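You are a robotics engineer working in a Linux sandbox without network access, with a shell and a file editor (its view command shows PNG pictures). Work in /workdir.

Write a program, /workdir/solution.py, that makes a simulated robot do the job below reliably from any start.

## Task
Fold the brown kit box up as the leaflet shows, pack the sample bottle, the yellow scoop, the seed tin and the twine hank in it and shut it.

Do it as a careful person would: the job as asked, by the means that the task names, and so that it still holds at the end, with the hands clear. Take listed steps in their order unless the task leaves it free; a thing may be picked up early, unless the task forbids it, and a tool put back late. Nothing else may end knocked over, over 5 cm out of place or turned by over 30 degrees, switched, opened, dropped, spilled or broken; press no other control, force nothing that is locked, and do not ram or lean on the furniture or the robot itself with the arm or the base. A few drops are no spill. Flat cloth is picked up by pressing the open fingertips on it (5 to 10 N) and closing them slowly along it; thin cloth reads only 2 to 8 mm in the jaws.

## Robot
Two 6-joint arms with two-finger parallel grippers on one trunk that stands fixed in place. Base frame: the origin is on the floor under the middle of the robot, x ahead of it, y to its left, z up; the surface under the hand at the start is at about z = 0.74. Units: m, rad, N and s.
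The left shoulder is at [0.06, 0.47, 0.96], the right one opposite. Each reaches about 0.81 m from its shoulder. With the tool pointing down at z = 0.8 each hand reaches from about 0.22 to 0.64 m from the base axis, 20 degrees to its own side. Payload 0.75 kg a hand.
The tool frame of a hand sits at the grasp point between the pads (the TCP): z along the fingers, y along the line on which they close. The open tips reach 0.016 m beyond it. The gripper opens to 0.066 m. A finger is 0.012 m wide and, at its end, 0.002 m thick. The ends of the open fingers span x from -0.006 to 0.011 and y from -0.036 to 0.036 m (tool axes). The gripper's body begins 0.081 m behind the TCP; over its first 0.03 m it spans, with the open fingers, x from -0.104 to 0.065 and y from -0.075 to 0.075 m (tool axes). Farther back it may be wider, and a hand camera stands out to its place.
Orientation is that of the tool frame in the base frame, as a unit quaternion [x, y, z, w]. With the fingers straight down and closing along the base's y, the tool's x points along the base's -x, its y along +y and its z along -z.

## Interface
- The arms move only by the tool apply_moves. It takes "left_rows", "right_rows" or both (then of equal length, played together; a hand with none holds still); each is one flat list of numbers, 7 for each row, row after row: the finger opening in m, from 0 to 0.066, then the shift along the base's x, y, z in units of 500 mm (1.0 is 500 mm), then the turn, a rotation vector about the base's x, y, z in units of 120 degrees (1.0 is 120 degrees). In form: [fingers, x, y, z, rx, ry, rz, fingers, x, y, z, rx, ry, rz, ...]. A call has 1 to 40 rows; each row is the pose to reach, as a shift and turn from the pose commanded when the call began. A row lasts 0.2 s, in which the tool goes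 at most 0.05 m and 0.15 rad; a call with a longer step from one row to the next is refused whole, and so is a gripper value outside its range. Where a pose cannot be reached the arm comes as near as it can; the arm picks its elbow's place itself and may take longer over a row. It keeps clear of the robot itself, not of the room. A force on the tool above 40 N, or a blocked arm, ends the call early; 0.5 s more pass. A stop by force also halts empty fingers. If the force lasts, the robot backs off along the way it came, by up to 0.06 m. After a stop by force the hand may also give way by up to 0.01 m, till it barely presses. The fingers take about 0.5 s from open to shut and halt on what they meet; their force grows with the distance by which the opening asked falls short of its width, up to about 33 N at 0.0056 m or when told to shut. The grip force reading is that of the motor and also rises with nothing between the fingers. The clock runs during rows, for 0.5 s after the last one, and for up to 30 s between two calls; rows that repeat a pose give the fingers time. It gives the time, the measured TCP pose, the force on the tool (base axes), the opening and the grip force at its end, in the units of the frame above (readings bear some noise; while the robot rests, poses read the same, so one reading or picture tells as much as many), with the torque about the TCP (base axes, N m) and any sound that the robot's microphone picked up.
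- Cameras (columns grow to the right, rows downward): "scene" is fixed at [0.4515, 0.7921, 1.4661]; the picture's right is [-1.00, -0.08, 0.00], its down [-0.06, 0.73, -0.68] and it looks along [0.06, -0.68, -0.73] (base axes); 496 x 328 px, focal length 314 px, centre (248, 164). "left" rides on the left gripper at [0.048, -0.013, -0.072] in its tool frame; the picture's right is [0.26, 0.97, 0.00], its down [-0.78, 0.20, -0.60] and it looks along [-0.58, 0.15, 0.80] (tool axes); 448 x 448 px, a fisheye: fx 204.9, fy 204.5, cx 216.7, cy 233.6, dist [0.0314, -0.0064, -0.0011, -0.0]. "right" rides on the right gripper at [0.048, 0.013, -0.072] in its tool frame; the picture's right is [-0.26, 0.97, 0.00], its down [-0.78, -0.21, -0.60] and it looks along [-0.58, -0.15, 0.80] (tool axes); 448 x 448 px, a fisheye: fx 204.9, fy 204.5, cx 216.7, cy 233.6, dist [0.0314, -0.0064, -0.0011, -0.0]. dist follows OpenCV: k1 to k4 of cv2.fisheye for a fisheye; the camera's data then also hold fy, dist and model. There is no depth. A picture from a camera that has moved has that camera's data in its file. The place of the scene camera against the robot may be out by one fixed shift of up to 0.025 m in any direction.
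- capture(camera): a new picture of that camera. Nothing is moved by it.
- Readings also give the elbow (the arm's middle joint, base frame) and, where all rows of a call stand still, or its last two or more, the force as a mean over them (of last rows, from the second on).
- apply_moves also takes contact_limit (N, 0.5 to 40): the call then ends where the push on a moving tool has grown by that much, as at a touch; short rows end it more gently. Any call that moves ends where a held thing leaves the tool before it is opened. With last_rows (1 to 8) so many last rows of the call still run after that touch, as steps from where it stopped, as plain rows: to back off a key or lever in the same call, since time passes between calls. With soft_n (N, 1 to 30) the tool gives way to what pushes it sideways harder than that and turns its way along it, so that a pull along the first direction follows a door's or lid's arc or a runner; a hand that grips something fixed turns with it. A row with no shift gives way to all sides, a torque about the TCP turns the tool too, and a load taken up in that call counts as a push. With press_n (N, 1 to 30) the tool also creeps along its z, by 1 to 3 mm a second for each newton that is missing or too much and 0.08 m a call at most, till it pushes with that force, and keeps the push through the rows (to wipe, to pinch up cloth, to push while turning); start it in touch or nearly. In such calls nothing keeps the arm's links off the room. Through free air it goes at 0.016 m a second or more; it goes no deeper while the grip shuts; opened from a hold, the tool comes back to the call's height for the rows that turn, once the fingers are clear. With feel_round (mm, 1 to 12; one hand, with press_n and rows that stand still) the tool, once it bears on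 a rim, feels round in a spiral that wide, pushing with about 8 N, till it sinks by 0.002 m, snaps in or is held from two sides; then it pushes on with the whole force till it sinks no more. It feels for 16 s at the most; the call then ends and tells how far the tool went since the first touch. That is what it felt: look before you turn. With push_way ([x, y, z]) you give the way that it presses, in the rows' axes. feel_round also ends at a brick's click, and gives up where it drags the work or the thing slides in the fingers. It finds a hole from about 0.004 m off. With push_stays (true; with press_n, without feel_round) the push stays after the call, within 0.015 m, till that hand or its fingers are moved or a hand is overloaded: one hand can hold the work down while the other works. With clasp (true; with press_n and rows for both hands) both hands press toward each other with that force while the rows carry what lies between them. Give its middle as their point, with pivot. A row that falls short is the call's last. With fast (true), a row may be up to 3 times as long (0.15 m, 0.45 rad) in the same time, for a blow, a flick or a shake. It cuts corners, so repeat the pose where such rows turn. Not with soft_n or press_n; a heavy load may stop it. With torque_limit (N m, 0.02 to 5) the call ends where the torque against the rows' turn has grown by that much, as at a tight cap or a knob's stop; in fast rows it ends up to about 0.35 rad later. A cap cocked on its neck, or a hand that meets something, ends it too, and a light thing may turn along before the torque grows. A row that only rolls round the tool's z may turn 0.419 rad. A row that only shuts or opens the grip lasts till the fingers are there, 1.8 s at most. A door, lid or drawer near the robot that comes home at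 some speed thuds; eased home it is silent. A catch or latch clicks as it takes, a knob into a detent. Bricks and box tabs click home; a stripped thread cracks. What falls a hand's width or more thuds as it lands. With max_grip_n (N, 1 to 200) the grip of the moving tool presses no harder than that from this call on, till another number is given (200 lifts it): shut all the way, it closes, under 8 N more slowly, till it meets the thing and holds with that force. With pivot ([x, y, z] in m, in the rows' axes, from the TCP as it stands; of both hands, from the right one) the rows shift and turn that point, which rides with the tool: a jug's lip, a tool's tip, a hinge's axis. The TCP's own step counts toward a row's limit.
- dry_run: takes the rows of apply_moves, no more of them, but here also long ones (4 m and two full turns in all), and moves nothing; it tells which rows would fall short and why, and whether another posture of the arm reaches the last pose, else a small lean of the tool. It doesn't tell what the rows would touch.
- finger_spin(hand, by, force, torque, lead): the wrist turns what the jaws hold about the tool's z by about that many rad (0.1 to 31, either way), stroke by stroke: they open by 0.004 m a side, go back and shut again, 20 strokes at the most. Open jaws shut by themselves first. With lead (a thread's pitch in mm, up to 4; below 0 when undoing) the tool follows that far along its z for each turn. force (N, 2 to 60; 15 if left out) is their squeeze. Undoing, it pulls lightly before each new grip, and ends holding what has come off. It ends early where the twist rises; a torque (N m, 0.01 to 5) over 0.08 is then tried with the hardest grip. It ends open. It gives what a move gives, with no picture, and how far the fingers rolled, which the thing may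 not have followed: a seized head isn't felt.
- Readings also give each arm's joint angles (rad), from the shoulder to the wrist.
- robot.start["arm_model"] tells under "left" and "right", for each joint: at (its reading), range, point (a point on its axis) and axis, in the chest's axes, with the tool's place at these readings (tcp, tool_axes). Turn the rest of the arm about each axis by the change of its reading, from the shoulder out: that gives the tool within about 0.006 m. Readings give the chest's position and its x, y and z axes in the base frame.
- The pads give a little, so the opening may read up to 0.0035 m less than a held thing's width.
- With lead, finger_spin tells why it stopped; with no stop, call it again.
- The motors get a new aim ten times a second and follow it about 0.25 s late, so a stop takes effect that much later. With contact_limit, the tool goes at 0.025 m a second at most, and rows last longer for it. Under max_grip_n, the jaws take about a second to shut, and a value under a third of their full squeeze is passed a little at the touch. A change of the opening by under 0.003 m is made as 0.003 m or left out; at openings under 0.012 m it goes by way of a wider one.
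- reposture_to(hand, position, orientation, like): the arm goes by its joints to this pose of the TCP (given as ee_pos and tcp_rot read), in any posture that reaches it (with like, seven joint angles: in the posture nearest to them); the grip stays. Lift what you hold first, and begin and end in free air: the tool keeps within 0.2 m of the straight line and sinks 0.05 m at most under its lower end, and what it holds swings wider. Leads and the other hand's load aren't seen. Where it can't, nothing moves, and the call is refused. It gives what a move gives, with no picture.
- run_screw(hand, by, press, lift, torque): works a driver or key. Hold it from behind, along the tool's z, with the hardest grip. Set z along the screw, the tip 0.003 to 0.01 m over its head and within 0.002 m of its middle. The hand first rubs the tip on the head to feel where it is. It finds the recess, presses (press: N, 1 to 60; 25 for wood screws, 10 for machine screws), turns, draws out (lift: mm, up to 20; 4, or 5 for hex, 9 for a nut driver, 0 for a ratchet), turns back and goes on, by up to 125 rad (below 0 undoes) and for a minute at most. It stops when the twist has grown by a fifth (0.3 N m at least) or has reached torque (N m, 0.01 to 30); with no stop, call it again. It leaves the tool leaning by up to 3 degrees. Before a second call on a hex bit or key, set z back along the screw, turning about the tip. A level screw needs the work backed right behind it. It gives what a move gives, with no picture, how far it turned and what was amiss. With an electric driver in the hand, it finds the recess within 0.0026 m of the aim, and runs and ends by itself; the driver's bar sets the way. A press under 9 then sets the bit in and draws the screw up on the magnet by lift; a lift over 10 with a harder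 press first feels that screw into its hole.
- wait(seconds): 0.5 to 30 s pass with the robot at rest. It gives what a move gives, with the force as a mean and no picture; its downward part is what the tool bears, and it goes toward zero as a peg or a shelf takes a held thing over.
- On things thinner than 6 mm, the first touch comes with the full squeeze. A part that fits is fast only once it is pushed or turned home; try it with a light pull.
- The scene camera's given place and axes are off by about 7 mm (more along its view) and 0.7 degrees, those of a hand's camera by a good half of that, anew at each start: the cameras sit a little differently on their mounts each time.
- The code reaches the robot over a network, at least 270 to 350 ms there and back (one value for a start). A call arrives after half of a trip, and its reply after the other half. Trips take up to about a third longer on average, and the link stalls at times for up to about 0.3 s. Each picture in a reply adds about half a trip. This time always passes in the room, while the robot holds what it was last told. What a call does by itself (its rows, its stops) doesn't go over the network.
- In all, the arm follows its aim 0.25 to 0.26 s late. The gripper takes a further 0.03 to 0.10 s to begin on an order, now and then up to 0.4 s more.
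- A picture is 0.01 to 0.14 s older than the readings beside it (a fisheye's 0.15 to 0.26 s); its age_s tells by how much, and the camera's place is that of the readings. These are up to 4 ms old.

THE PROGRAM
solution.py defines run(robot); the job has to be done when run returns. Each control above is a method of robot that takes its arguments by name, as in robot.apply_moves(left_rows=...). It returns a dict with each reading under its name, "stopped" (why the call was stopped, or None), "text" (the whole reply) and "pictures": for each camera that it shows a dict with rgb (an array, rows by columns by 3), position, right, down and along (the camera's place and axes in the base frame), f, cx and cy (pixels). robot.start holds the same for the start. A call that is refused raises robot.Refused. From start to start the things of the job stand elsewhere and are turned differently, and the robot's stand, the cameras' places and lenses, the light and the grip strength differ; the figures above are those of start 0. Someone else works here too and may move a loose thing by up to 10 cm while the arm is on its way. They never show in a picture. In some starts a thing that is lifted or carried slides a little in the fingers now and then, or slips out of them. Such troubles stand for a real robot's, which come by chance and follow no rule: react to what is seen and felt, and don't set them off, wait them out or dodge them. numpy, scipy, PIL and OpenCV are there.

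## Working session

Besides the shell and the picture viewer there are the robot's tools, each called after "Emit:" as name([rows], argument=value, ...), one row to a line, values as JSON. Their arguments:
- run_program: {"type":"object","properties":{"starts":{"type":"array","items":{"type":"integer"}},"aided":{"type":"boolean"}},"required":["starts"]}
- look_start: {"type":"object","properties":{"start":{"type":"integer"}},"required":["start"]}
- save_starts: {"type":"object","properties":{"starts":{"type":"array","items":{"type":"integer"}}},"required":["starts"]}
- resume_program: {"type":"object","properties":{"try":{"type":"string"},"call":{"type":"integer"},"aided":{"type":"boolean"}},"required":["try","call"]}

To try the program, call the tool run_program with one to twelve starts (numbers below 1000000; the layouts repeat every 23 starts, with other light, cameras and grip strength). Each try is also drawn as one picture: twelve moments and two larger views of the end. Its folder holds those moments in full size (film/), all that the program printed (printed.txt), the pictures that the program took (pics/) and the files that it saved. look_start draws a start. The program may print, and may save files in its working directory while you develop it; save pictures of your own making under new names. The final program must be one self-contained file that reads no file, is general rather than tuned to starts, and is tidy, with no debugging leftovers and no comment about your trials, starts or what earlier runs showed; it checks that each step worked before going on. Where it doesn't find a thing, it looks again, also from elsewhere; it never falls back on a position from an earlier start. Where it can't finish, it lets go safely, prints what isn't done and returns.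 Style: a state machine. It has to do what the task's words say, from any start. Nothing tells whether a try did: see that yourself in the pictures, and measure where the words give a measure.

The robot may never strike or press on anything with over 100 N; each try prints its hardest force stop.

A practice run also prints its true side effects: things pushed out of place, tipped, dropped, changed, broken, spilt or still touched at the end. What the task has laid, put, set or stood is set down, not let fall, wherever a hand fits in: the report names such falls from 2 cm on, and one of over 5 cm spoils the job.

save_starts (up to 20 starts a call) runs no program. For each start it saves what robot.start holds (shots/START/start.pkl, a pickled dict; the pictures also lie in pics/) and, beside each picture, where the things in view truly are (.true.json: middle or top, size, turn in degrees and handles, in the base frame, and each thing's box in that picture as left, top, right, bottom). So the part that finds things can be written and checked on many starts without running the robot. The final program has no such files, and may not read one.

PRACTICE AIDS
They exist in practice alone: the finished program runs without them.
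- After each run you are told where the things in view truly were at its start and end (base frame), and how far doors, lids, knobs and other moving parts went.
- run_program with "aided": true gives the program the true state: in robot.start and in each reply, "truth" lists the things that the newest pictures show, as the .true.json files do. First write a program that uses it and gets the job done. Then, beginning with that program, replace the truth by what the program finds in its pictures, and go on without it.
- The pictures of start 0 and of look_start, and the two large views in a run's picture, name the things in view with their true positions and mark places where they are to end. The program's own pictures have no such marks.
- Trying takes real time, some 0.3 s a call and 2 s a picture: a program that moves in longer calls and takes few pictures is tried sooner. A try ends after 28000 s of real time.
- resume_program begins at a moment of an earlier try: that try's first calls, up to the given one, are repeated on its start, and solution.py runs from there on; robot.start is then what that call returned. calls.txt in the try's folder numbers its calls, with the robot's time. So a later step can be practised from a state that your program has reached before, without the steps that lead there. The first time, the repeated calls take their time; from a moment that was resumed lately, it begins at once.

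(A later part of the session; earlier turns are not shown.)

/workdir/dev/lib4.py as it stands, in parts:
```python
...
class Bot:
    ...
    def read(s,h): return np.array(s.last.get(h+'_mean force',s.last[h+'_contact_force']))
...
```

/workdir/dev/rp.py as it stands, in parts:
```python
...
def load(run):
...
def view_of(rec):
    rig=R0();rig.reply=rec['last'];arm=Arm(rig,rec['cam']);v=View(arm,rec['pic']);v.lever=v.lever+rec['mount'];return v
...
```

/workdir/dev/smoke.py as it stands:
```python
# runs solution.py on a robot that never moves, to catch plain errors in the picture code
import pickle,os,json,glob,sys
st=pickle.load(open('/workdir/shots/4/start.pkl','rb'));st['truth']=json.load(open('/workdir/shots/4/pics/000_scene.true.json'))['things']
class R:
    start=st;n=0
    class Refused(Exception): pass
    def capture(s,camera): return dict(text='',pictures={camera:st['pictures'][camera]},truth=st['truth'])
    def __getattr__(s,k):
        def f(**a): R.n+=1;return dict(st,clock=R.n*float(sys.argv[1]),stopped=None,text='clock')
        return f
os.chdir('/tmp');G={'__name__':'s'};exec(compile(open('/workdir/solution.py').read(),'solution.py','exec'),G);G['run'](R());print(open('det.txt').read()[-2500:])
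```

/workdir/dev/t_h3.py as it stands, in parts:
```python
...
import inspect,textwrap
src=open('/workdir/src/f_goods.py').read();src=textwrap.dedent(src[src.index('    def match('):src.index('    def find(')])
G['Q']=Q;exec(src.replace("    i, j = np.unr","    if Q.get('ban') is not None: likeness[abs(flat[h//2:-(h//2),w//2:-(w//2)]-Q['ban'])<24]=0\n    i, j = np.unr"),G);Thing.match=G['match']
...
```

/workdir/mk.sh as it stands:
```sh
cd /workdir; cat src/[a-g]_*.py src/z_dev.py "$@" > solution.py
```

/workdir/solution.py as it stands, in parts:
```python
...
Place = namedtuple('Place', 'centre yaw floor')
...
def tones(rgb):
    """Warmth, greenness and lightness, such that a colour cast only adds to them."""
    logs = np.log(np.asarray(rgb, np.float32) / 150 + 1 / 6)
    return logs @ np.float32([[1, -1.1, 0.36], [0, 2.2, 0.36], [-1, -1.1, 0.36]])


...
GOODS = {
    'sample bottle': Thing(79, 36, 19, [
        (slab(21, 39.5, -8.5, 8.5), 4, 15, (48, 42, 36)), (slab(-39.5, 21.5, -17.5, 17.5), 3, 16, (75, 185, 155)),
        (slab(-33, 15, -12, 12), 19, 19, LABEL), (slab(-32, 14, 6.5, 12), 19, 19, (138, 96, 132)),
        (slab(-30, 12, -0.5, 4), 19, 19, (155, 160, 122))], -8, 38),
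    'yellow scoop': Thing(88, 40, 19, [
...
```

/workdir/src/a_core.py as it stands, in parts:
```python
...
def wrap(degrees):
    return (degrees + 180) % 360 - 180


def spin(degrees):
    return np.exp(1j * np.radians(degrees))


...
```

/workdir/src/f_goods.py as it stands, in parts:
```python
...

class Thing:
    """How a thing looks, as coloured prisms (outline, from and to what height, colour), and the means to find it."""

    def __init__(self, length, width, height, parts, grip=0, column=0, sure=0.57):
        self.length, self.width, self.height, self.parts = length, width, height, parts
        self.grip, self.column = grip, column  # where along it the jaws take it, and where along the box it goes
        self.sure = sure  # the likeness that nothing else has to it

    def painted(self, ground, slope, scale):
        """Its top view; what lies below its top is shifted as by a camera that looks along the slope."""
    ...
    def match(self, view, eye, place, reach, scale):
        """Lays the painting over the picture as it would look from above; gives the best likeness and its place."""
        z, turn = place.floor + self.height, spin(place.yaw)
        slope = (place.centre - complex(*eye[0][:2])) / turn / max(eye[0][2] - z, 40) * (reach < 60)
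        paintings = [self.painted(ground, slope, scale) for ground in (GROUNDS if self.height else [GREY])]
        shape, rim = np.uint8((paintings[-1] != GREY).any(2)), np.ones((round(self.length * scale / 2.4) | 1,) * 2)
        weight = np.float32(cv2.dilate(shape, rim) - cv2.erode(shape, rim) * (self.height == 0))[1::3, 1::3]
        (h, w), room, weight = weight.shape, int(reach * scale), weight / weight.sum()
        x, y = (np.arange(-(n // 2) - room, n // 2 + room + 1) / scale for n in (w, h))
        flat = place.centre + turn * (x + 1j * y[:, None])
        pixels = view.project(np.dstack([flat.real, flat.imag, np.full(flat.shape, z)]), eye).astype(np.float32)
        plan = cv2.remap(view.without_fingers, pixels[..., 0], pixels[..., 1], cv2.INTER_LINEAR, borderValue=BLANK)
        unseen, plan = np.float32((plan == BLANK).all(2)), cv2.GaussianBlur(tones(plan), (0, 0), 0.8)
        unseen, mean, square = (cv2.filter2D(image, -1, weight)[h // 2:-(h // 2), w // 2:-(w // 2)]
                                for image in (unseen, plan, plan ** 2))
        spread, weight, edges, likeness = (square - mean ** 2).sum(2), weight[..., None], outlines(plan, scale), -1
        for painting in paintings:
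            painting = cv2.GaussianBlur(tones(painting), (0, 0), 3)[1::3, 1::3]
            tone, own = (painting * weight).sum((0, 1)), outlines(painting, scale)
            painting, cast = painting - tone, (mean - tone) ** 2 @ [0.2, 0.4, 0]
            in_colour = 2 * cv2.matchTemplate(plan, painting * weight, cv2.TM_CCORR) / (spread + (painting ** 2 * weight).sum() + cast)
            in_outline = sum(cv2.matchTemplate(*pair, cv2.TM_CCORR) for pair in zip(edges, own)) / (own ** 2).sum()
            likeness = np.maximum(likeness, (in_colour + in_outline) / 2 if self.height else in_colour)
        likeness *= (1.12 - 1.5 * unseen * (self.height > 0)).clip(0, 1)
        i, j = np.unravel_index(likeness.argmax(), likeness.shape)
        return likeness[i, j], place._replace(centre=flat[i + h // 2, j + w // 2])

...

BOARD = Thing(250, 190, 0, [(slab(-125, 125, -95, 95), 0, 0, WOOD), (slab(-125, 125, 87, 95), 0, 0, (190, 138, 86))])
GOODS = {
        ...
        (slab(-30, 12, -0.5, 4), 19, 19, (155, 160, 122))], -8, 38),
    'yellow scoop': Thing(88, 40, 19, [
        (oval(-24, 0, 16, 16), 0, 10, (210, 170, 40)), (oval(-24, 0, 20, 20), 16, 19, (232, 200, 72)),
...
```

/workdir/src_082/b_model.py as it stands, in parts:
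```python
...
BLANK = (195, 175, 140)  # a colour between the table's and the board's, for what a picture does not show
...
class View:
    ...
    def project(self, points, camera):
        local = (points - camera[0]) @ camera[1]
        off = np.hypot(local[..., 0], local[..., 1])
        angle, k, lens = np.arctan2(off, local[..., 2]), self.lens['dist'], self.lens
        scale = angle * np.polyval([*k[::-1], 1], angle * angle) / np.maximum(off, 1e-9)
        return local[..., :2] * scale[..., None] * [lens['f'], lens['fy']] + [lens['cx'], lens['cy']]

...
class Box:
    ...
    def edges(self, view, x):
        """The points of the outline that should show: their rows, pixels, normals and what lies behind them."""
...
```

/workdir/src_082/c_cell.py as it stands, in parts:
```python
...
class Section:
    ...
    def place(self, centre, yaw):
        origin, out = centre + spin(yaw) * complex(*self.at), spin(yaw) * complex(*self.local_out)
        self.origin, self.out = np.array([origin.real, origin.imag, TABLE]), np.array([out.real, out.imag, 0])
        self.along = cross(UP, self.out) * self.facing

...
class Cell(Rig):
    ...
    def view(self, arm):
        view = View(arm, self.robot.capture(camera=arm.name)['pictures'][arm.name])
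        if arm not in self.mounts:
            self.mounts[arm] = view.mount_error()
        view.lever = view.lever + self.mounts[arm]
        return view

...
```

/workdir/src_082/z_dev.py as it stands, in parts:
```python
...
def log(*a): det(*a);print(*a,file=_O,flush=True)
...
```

View /tmp/m.png

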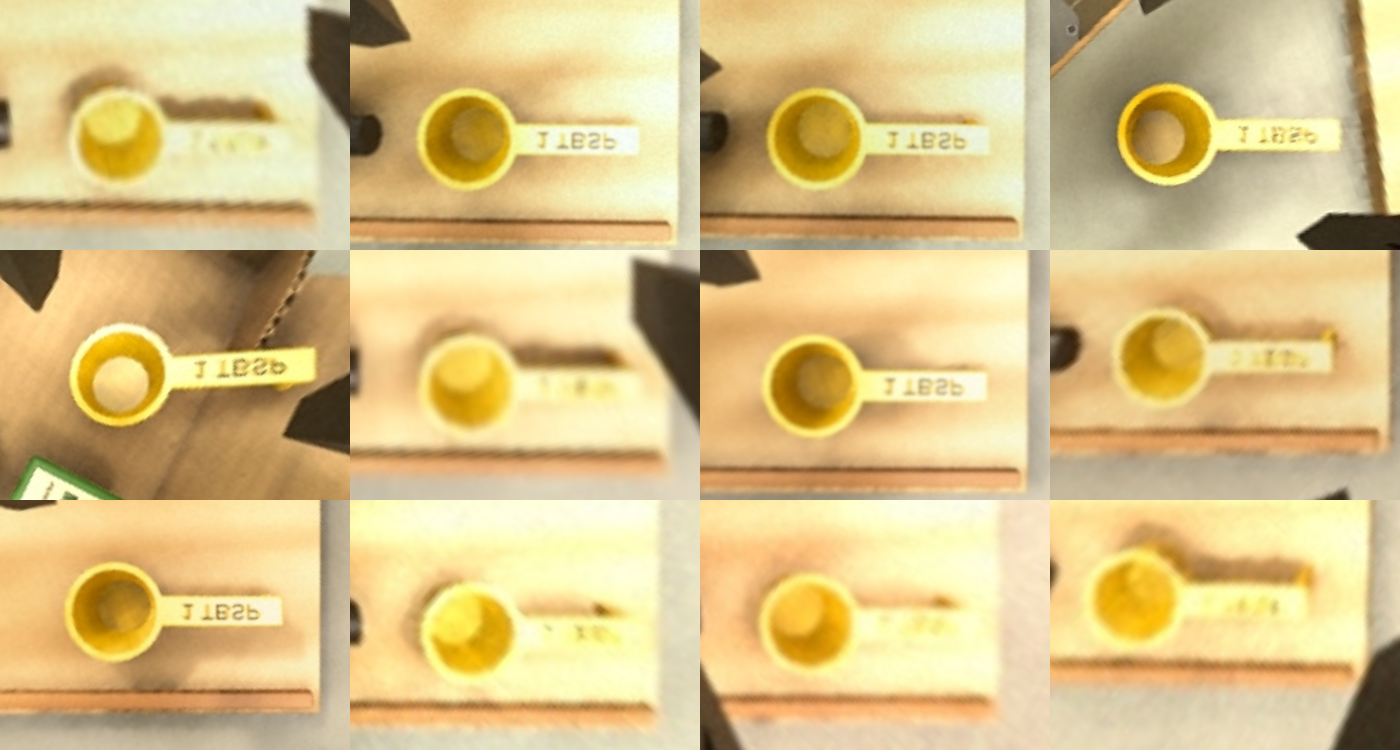

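```bash
cd /workdir/dev; cat > t_sc4.py <<'E'
from rp import *
D=[]
for d in sorted(glob.glob('/workdir/runs/0[78][0-9]_*')):
    run=os.path.basename(d)
    if not os.path.exists(d+'/log.pkl'): continue
    try: L=load(run)
    except Exception as e: continue
    for i,rec in enumerate(L):
        for f in rec.get('finds',[]):
            if len(f)!=7 or f[0]!='yellow scoop' or f[0] not in rec['fresh']: continue
            r={k:rec[k] for k in ('cam','pic','last','mount')};D.append((run,i,r,f,rec['T'][f[0]]))
pickle.dump(D,open('/tmp/sc.pkl','wb'));print(len(D),len({d[0] for d in D}))
E
python t_sc4.py; grep -n "BLANK" ../src/[a-e]*.py; grep -n "def without_fingers" -B2 -A16 ../src/*.py
```

```text
340 44
../src/b_model.py:4:BLANK = (195, 175, 140)  # a colour between the table's and the board's, for what a picture does not show
../src/b_model.py:41:        return np.where((self.hidden & cv2.dilate(near, np.ones((15, 15))))[..., None], np.uint8(BLANK), self.rgb)
../src/b_model.py-35-
../src/b_model.py-36-    @cached_property
../src/b_model.py:37:    def without_fingers(self):
../src/b_model.py-38-        near = cv2.circle(np.ones_like(self.hidden), (round(self.lens['cx']), round(self.lens['cy'])), 205, 0, -1)
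../src/b_model.py-39-        for outer, a, b, inner in self.project(self.fingers, (self.lever, self.axes)):
../src/b_model.py-40-            cv2.fillConvexPoly(near, np.int32([a + unit(outer - a) * 400, a, b, b + unit(inner - b) * 400]), 1)
../src/b_model.py-41-        return np.where((self.hidden & cv2.dilate(near, np.ones((15, 15))))[..., None], np.uint8(BLANK), self.rgb)
../src/b_model.py-42-
../src/b_model.py-43-    def project(self, points, camera):
../src/b_model.py-44-        local = (points - camera[0]) @ camera[1]
../src/b_model.py-45-        off = np.hypot(local[..., 0], local[..., 1])
../src/b_model.py-46-        angle, k, lens = np.arctan2(off, local[..., 2]), self.lens['dist'], self.lens
../src/b_model.py-47-        scale = angle * np.polyval([*k[::-1], 1], angle * angle) / np.maximum(off, 1e-9)
../src/b_model.py-48-        return local[..., :2] * scale[..., None] * [lens['f'], lens['fy']] + [lens['cx'], lens['cy']]
../src/b_model.py-49-
../src/b_model.py-50-    def normals(self, points, along, outward, camera):
../src/b_model.py-51-        """Where points of edges show, and the edges' outward normals in the picture."""
../src/b_model.py-52-        pixels = self.project(points, camera)
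../src/b_model.py-53-        normals = unit(self.project(points + along * 0.5, camera) - pixels)[:, ::-1] * [1, -1]
```

```bash
cd /workdir/dev; cat > t_sc5.py <<'E'
from rp import *
D=pickle.load(open('/tmp/sc.pkl','rb'));g=GOODS['yellow scoop']
def handle(view,eye,place):
    bowl=place.centre+spin(place.yaw)*g.grip;yaws=place.yaw+np.arange(-180,180)
    flat=bowl+spin(yaws)[:,None]*(np.arange(24,64)+1j*np.array([-8,-4.5,0,4.5,8])[:,None]).ravel()
    px=view.project(np.dstack([flat.real,flat.imag,np.full(flat.shape,place.floor+19)]),eye).astype(np.float32)
    t=tones(cv2.remap(view.without_fingers,px[...,0],px[...,1],cv2.INTER_LINEAR,borderValue=BLANK)).reshape(360,5,40,3)
    a,b=t[:,1]-t[:,0],t[:,3]-t[:,4]
    s=(a*b).sum(2)/((a*a+b*b).sum(2)/2+0.08**2)
    return yaws,s.mean(1)
bad=0;rows=[]
for run,i,rec,f,t in D:
    name,eye,near,reach,turn,l,p=f;p=Place(*p)
    c=complex(*t['centre'][:2])*1000
    if abs(p.centre-24*spin(p.yaw)-c+24*spin(t['yaw']))>25: continue
    yaws,s=handle(view_of(rec),eye,p);k=s.argmax()
    err=np.array([wrap(y-t['yaw']) for y in yaws])
    rows.append((run,i,reach,turn,l,wrap(p.yaw-t['yaw']),err[k],s[abs(err)<6].max(),s[abs(err)>12].max()))
for key,sel in (('far',lambda r:r[2]>=130),('near',lambda r:r[3]==12),('held',lambda r:r[3]==0)):
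    R=[r for r in rows if sel(r)];print(key,len(R),'true',np.percentile([r[7]*100 for r in R],[0,5,25,50]),'other',np.percentile([r[8]*100 for r in R],[50,90,100]),'err',np.percentile([abs(r[6]) for r in R],[50,90]))
    for r in [r for r in R if abs(r[6])>5 or abs(r[5])>6][:16]: print('  ',*[f'{x:.2f}' if isinstance(x,(float,np.floating)) else x for x in r])
E
python t_sc5.py
```

```text
far 50 true [-0.8 16.4 58.7 72.3] other [36.3 47.  64. ] err [ 3. 13.]
   072_start23 81 190 180 0.73 -104.00 -13.00 -0.01 0.64
   079_start62 79 190 180 0.64 -8.00 7.00 0.25 0.25
   079_start63 81 190 180 0.62 -7.00 -13.00 0.14 0.36
   079_start66 76 190 180 0.60 -10.00 -14.00 0.19 0.29
   079_start68 82 190 180 0.73 -7.00 -5.00 0.38 0.25
   079_start69 75 190 180 0.64 -8.00 -14.00 0.30 0.45
   082_start72 72 190 180 0.78 -2.00 -6.00 0.76 0.46
   082_start73 75 190 180 0.78 -3.00 -6.00 0.69 0.29
   082_start78 76 190 180 0.56 -9.00 0.00 0.75 0.38
   082_start78 77 190 180 0.49 -10.00 1.00 0.84 0.37
   082_start78 80 190 180 0.60 -9.00 0.00 0.70 0.36
   083_start83 78 190 180 0.63 -7.00 -176.00 0.29 0.33
   083_start89 79 190 180 0.62 -10.00 -176.00 0.11 0.39
near 200 true [22.9 83.8 91.6 95.2] other [29.4 52.4 71.1] err [0.7 1.7]
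   072_start23 97 35 12 0.70 34.00 1.00 0.89 0.41
   072_start23 98 35 12 0.70 30.00 0.00 0.98 0.71
   074_start48 130 30 12 0.72 30.68 -1.32 0.95 0.27
   075_start60 87 35 12 0.71 16.00 1.00 0.77 0.23
   075_start60 89 35 12 0.70 15.00 1.00 0.72 0.21
   075_start60 93 35 12 0.70 -26.00 1.00 0.69 0.15
   075_start60 94 35 12 0.77 -29.00 1.00 0.88 0.28
   075_start60 98 30 12 0.67 -62.10 -6.10 0.23 0.29
   075_start60 117 30 12 0.69 -81.10 -1.10 0.85 0.50
   079_start66 92 35 12 0.72 -10.00 0.00 0.90 0.31
   082_start78 100 35 12 0.66 -9.00 0.00 0.96 0.25
   083_start89 95 35 12 0.72 -33.00 1.00 0.90 0.48
   083_start89 96 35 12 0.70 -31.00 0.00 0.86 0.34
   083_start89 98 35 12 0.69 -50.00 1.00 0.72 0.12
   083_start89 99 35 12 0.67 -55.00 1.00 0.72 0.28
   083_start89 103 30 12 0.58 -62.40 -3.40 0.95 0.23
held 86 true [ 3.8 52.7 89.9 95.8] other [20.  33.2 59.6] err [1.  2.2]
   072_start23 81 8 0 0.73 11.00 -14.00 0.19 0.60
   072_start23 99 16 0 0.62 46.00 -2.00 0.52 0.13
   075_start55 112 16 0 0.74 -10.00 -1.00 0.78 0.13
   075_start60 96 16 0 0.60 -30.10 2.90 0.76 0.17
   083_start89 97 16 0 0.60 -47.00 -4.00 0.49 0.22
   083_start89 101 16 0 0.47 -34.40 -31.40 0.04 0.19
```

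```bash
cd /workdir; cp -r src src_083; python - <<'E'
import sys; sys.path.insert(0,'dev')
f='/workdir/src/f_goods.py';s=open(f).read()
def sub(a,b):
    global s
    assert s.count(a)==1,a
    s=s.replace(a,b)
sub('''class Thing:
''','''def sampled(view, eye, flat, z):
    """A picture's colours at points of a level plane."""
    pixels = view.project(np.dstack([flat.real, flat.imag, np.full(flat.shape, z)]), eye).astype(np.float32)
    return cv2.remap(view.without_fingers, pixels[..., 0], pixels[..., 1], cv2.INTER_LINEAR, borderValue=BLANK)


class Thing:
''')
sub('''        pixels = view.project(np.dstack([flat.real, flat.imag, np.full(flat.shape, z)]), eye).astype(np.float32)
        plan = cv2.remap(view.without_fingers, pixels[..., 0], pixels[..., 1], cv2.INTER_LINEAR, borderValue=BLANK)
''','''        plan = sampled(view, eye, flat, z)
''')
sub('''BOARD = Thing(''','''class Scoop(Thing):
    """Its bowl looks alike from all sides and its handle may glare, so its turn is told by the handle's two edges."""

    def find(self, view, eye, near, reach, turn=180):
        likeness, place = super().find(view, eye, near, reach, turn)
        bowl, yaws = place.centre + spin(place.yaw) * self.grip, place.yaw + np.arange(-180, 180)
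        lines = np.arange(24, 64) + 1j * np.array([[-8], [-4.5], [4.5], [8]])
        seen = tones(sampled(view, eye, bowl + spin(yaws)[:, None] * lines.ravel(), place.floor + self.height))
        seen = seen.reshape(len(yaws), *lines.shape, 3)
        one, other = seen[:, 1] - seen[:, 0], seen[:, 2] - seen[:, 3]
        mirrored = ((one * other).sum(2) / ((one ** 2 + other ** 2).sum(2) / 2 + 0.08 ** 2)).mean(1)
        if turn and mirrored.max() > 0.55:
            yaw = yaws[mirrored.argmax()]
            place = place._replace(centre=bowl - spin(yaw) * self.grip, yaw=yaw)
        return likeness, place


BOARD = Thing(''')
sub("'yellow scoop': Thing(","'yellow scoop': Scoop(")
open(f,'w').write(s)
E
cd dev; cat > t_sc6.py <<'E'
from rp import *
D=pickle.load(open('/tmp/sc.pkl','rb'));g=GOODS['yellow scoop'];E=[]
for run,i,rec,f,t in D:
    name,eye,near,reach,turn,l,p=f
    if turn!=12: continue
    l,p=g.find(view_of(rec),eye,Place(*near),reach,turn);e=wrap(p.yaw-t['yaw']);d=abs(p.centre-complex(*t['centre'][:2])*1000);E.append((abs(e),d))
    if abs(e)>4 or d>12: print(run,i,f'{l:.2f} {e:.0f} {d:.0f}')
print(len(E),np.percentile(E,[50,90,98],axis=0))
E
python t_sc6.py
```

```text
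074_start48 130 0.15 11 74
075_start60 98 0.56 -6 6
082_start78 78 0.28 171 368
082_start78 79 0.30 6 153
083_start89 112 0.57 -72 28
202 [[ 0.7  4.2]
 [ 2.   7.6]
 [ 5.9 10.3]]
```

```bash
cd /workdir; bash mk.sh dev/lay.py dev/s_lim.py; cat dev/lay.py dev/s_lim.py | head -30; timeout 500 python dev/smoke.py 4 2>&1 | tail -5
```

```text
LAY={0: [(573, -21), (574, -127), (488, -13), (489, -123)], 1: [(506, -90), (445, -178), (441, -35), (378, -125)], 2: [(531, -285), (424, -291), (534, -199), (425, -206)], 3: [(431, -17), (534, 12), (446, -101), (552, -71)], 4: [(368, -15), (472, 9), (379, -100), (486, -75)], 5: [(439, -102), (545, -114), (421, -185), (530, -198)], 6: [(425, -279), (432, -173), (510, -293), (517, -183)], 7: [(478, -252), (371, -257), (482, -166), (372, -172)], 8: [(558, -217), (514, -314), (484, -174), (438, -274)], 9: [(399, -105), (364, -206), (322, -69), (286, -173)], 10: [(358, 79), (464, 76), (347, -6), (457, -8)], 11: [(522, -63), (418, -87), (511, 21), (404, -3)], 12: [(359, -277), (321, -177), (442, -255), (403, -152)], 13: [(485, 26), (591, 17), (469, -58), (578, -67)], 14: [(356, -16), (463, -23), (342, -100), (451, -108)], 15: [(427, -404), (321, -396), (442, -320), (333, -311)], 16: [(349, -150), (454, -164), (329, -233), (437, -248)], 17: [(611, -46), (576, -147), (534, -11), (498, -115)], 18: [(531, -333), (488, -236), (612, -306), (567, -205)], 19: [(491, -206), (586, -159), (521, -286), (620, -237)], 20: [(447, -121), (510, -207), (373, -164), (438, -253)], 21: [(475, -239), (373, -207), (508, -161), (404, -128)], 22: [(441, -113), (492, -207), (362, -146), (415, -243)]}

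def layout():
    return min(LAY,key=lambda k:sum(abs(complex(*TRUE[n]['centre'][:2])*1000-complex(*p)) for n,p in zip(GOODS,LAY[k]) if n in TRUE))
_LAST={}
def _more():
    now=truth();ch=[f'{short(k)}{a:.0f}' for k,a in now.items() if abs(a-_LAST.get(k,0))>1.5];_LAST.update({k:a for k,a in now.items() if abs(a-_LAST.get(k,0))>1.5})
    b=TRUE.get('brown kit box')
    if b:
        c=complex(*b['centre'][:2])*1000;d=(c-_LAST.get('c',c))/spin(b['yaw']);_LAST['c']=c
        if abs(d)>2.5: ch.append(f'mv{d.real:.0f},{d.imag:.0f}')
    return ' '.join(ch)
OPT['more']=_more
def limit(owner,name,most):
    f=getattr(owner,name);n=[0]
    def _w(*a,**k):
        n[0]+=1
        if n[0]>most: raise SystemError('too many '+name)
        return f(*a,**k)
    setattr(owner,name,_w)
def setup(job):
    OPT["cap"]=1900
    try: log('layout',layout())
    except Exception: pass
    limit(Job,"recover",9);limit(RollOver,'roll',3);limit(Shutting,'shut',3);limit(Pinch,'press_flat',8);limit(Pinch,'fold_up',16)
 #50 land  414,314,-35 d2,-8,-2 t0 rs=0(-7) ls=0(-9) 0.1s
fold_up left side psi165 r288 c145 t384+12 TROUBLE the fingertip missed the card
ABORT too many recover
end t396 ttle:147,-307,19,46 coop:221,-230,19,46  tin:202,-372,19,46 hank:278,-293,19,46
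```

Emit:
run_program(starts=[89,60], aided=true)

```text
start 89: the program ran to its end; ended at 1093 s after 505 calls; force stops 1, the hardest at 49 N; side effects: none; picture: runs/084_start89/film.png
truly, at the start (base frame, m): brown kit box middle [0.452, 0.302, 0.741], turned -180.0 degrees; sample bottle middle [0.447, -0.121, 0.759], turned -54.0 degrees; brown kit box inside top [0.452, 0.301, 0.743], turned -180.0 degrees; yellow scoop middle [0.51, -0.207, 0.759], turned -54.0 degrees; seed tin middle [0.373, -0.164, 0.759], turned -54.0 degrees; twine hank middle [0.438, -0.253, 0.759], turned -54.0 degrees; brown kit box right back ear middle [0.329, 0.215, 0.741], turned to 0.0 degrees (shut 90.0, open 0.0); brown kit box right lid wing middle [0.339, 0.128, 0.741], turned to 0.0 degrees (shut 90.0, open 0.0); brown kit box back wall middle [0.452, 0.214, 0.741], turned to -0.0 degrees (shut 90.0, open 0.0); brown kit box lid middle [0.452, 0.131, 0.741], turned to -0.0 degrees (shut 90.0, open 0.0); brown kit box right side middle [0.329, 0.302, 0.741], turned to 0.0 degrees (shut 90.0, open 0.0); brown kit box lid flap middle [0.452, 0.053, 0.741], turned to 0.0 degrees (shut 90.0, open 0.0); goods board middle [0.438, -0.185, 0.748], turned -54.0 degrees; brown kit box left lid wing middle [0.565, 0.129, 0.741], turned to 0.0 degrees (shut 90.0, open 0.0); brown kit box left back ear middle [0.575, 0.215, 0.741], turned to 0.0 degrees (shut 90.0, open 0.0); brown kit box right front ear middle [0.329, 0.392, 0.741], turned to -0.0 degrees (shut 90.0, open 0.0)
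truly, at the end (base frame, m): brown kit box middle [0.371, 0.177, 0.741], turned -18.0 degrees; brown kit box inside top [0.372, 0.178, 0.743], turned -18.0 degrees; brown kit box left back ear middle [0.317, 0.261, 0.763], turned to 89.3 degrees (shut 90.0, open 0.0); brown kit box back wall middle [0.392, 0.241, 0.763], turned to 87.1 degrees (shut 90.0, open 0.0); brown kit box lid middle [0.373, 0.184, 0.783], turned to 93.9 degrees (shut 90.0, open 0.0); brown kit box left lid wing middle [0.28, 0.211, 0.767], turned to 87.4 degrees (shut 90.0, open 0.0); brown kit box left side middle [0.274, 0.208, 0.763], turned to 89.5 degrees (shut 90.0, open 0.0); brown kit box wall top middle [0.351, 0.116, 0.785], turned to 82.3 degrees (shut 90.0, open 0.0); brown kit box left front ear middle [0.281, 0.14, 0.763], turned to 89.5 degrees (shut 90.0, open 0.0); brown kit box lid flap middle [0.354, 0.124, 0.765], turned to 85.6 degrees (shut 90.0, open 0.0); brown kit box inner wall middle [0.353, 0.12, 0.764], turned to 96.7 degrees (shut 90.0, open 0.0); goods board middle [0.437, -0.186, 0.748], turned -54.0 degrees; brown kit box front wall middle [0.35, 0.113, 0.763], turned to 89.4 degrees (shut 90.0, open 0.0); brown kit box right side middle [0.467, 0.145, 0.763], turned to 90.4 degrees (shut 90.0, open 0.0)
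truly, parts that move: brown kit box right back ear turns from 90 (shut) to 0 (open) degrees: 0 at the start, -70.8 to 155.8 on the way, 85.6 at the end; brown kit box right lid wing turns from 90 (shut) to 0 (open) degrees: 0 at the start, 0 to 166.6 on the way, 89.2 at the end; brown kit box back wall turns from 90 (shut) to 0 (open) degrees: -0 at the start, -0.9 to 90.6 on the way, 87.1 at the end; brown kit box lid turns from 90 (shut) to 0 (open) degrees: -0 at the start, -0.8 to 93.9 on the way, 93.9 at the end; brown kit box right side turns from 90 (shut) to 0 (open) degrees: 0 at the start, 0 to 158.2 on the way, 90.4 at the end; brown kit box lid flap turns from 90 (shut) to 0 (open) degrees: 0 at the start, 0 to 103.5 on the way, 85.6 at the end; brown kit box left lid wing turns from 90 (shut) to 0 (open) degrees: 0 at the start, 0 to 163.6 on the way, 87.4 at the end; brown kit box left back ear turns from 90 (shut) to 0 (open) degrees: 0 at the start, -76.5 to 157.3 on the way, 89.3 at the end

start 60: the program ran to its end; ended at 1310 s after 692 calls; force stops 1, the hardest at 45 N; side effects: kit flap is still touched; picture: runs/084_start60/film.png
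truly, at the start (base frame, m): brown kit box middle [0.325, 0.322, 0.741], turned -42.0 degrees; sample bottle middle [0.356, -0.016, 0.759], turned -4.0 degrees; brown kit box inside top [0.326, 0.324, 0.743], turned -42.0 degrees; yellow scoop middle [0.463, -0.023, 0.759], turned -4.0 degrees; seed tin middle [0.342, -0.1, 0.759], turned -4.0 degrees; twine hank middle [0.451, -0.108, 0.759], turned -4.0 degrees; goods board middle [0.399, -0.064, 0.748], turned -4.0 degrees; brown kit box front wall middle [0.266, 0.257, 0.741], turned to -0.0 degrees (shut 90.0, open 0.0); brown kit box wall top middle [0.249, 0.238, 0.741], turned to -0.0 degrees (shut 90.0, open 0.0); brown kit box right side middle [0.416, 0.24, 0.741], turned to 0.0 degrees (shut 90.0, open 0.0); brown kit box right front ear middle [0.356, 0.173, 0.741], turned to -0.0 degrees (shut 90.0, open 0.0); brown kit box inner wall middle [0.233, 0.22, 0.741], turned to -0.0 degrees (shut 90.0, open 0.0); brown kit box back wall middle [0.384, 0.388, 0.741], turned to -0.0 degrees (shut 90.0, open 0.0); brown kit box right back ear middle [0.475, 0.305, 0.741], turned to 0.0 degrees (shut 90.0, open 0.0); brown kit box left side middle [0.234, 0.405, 0.741], turned to 0.0 degrees (shut 90.0, open 0.0); brown kit box left front ear middle [0.173, 0.338, 0.741], turned to -0.0 degrees (shut 90.0, open 0.0)
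truly, at the end (base frame, m): brown kit box middle [0.443, 0.344, 0.742], turned 155.0 degrees; sample bottle middle [0.356, -0.016, 0.759], turned -4.0 degrees; brown kit box inside top [0.442, 0.342, 0.743], turned 155.0 degrees; yellow scoop middle [0.463, -0.023, 0.759], turned -4.0 degrees; twine hank middle [0.451, -0.108, 0.759], turned -4.0 degrees; brown kit box lid flap middle [0.337, 0.117, 0.741], turned to 0.0 degrees (shut 90.0, open 0.0); brown kit box lid middle [0.37, 0.189, 0.742], turned to -0.0 degrees (shut 90.0, open 0.0); brown kit box left lid wing middle [0.472, 0.138, 0.742], turned to 0.1 degrees (shut 90.0, open 0.0); brown kit box right lid wing middle [0.267, 0.234, 0.742], turned to 0.0 degrees (shut 90.0, open 0.0); brown kit box back wall middle [0.406, 0.264, 0.742], turned to 0.0 degrees (shut 90.0, open 0.0); goods board middle [0.399, -0.064, 0.748], turned -4.0 degrees; brown kit box left front ear middle [0.539, 0.372, 0.764], turned to 84.1 degrees (shut 90.0, open 0.0); brown kit box right front ear middle [0.403, 0.434, 0.763], turned to 86.6 degrees (shut 90.0, open 0.0); brown kit box left side middle [0.535, 0.3, 0.763], turned to 89.2 degrees (shut 90.0, open 0.0); brown kit box right side middle [0.351, 0.387, 0.763], turned to 89.7 degrees (shut 90.0, open 0.0); brown kit box front wall middle [0.481, 0.424, 0.742], turned to -0.4 degrees (shut 90.0, open 0.0)
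truly, parts that move: brown kit box front wall turns from 90 (shut) to 0 (open) degrees: -0 at the start, -1.9 to 1.2 on the way, -0.4 at the end; brown kit box wall top turns from 90 (shut) to 0 (open) degrees: -0 at the start, -0 to 133.2 on the way, 11.1 at the end; brown kit box right side turns from 90 (shut) to 0 (open) degrees: 0 at the start, 0 to 158.9 on the way, 89.7 at the end; brown kit box right front ear turns from 90 (shut) to 0 (open) degrees: -0 at the start, -72.7 to 157.7 on the way, 86.6 at the end; brown kit box inner wall turns from 90 (shut) to 0 (open) degrees: -0 at the start, -1 to 15 on the way, -0.4 at the end; brown kit box back wall turns from 90 (shut) to 0 (open) degrees: -0 at the start, -1 to 0.2 on the way, 0 at the end; brown kit box right back ear turns from 90 (shut) to 0 (open) degrees: 0 at the start, -73.3 to 0.3 on the way, -36.4 at the end; brown kit box left side turns from 90 (shut) to 0 (open) degrees: 0 at the start, 0 to 154.9 on the way, 89.2 at the end
```

```bash
cd /workdir; cut -c1-170 runs/084_start60/out.txt; echo; grep "scoop\|^end\|RECOVER" runs/084_start89/out.txt | cut -c1-220; echo; grep -n "inner\|roll\|front " runs/075_start60/out.txt | cut -c1-170
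```

```text
layout 14
drag  c5 t8+13 
fold_up left side psi173 r330 c10 t21+48 ls=70 
carry  c34 t69+20 
press_flat left side psi118 r402 c40 t89+27 ls=89 lfe=-35(-5) lbe=-35 
carry  c52 t116+13 
fold_up right side psi89 r467 c57 t129+80 rs=71 
  ! stopped in row 7 (left hand): the force on the tool passed its limit at 45 N (the readings
press_flat right side psi89 r467 c99 t208+27 rs=90 rfe=-36 rbe=-36 
carry  c112 t235+16 
turn_ear right front ear c125 t262+20 rfe=87 
turn_ear left front ear c132 t282+24 lfe=84 
fold_up inner psi67 r428 c139 t306+43 T=21(-7) 
curl inner c160 t349+25 T=72(+9) 
fold_up front psi72 r421 c171 t374+76 T=5(+76) 
fold_up front psi73 r423 c214 t449+73 T=8(+63) 
fold_up front psi73 r423 c255 t522+74 T=16(+48) 
fold_up front psi73 r424 c296 t597+74 T=12(+51) 
fold_up front psi73 r424 c337 t671+64 
fold_up front psi73 r425 c374 t735+71 T=9(+50) 
fold_up front psi73 r424 c413 t806+68 T=13(+44) 
fold_up front psi74 r423 c452 t874+70 
fold_up front psi73 r423 c491 t944+71 
fold_up front psi73 r421 c530 t1015+74 
fold_up front psi73 r422 c571 t1089+71 
fold_up front psi74 r421 c610 t1160+76 
fold_up front psi73 r422 c651 t1236+74 
ABORT too many fold_up
end t1310 T=11 rs=90 rfe=87 rbe=-36 ls=89 lfe=84 lbe=-35 ttle:-73,363,19,21 coop:-173,324,19,21  tin:-96,445,19,21 hank:-198,406,19,21

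put yellow scoop r(0,180,0) c372 t820+14 
put yellow scoop l(0,0,0) c386 t852+13 ttle:160,-301,19,-37 coop:34,31,12,2  tin:-50,27,12,0 hank:190,-430,19,-37
end t1093 F=89 T=82 B=87 L=94 flap=86 rs=90 rfe=90 rbe=86 rw=89 ls=90 lbe=89 lw=87 I=97 lfe=90 ttle:39,-18,12,1 coop:36,35,12,1  tin:-49,35,12,0 hank:-49,-19,12,-1

12:turn_ear right front ear c114 t238+22 rfe=88 
13:turn_ear left front ear c121 t260+23 lfe=85 
14:fold_up inner psi68 r434 c128 t283+32 T=7(-5) I=15(+4) 
15:curl inner c145 t314+31 T=42(-6) I=20 
17:fold_up front psi74 r416 c156 t345+40 F=36 
18:roll  c179 t393+34 F=89 T=79 I=100 lfe=90(-4) 
```

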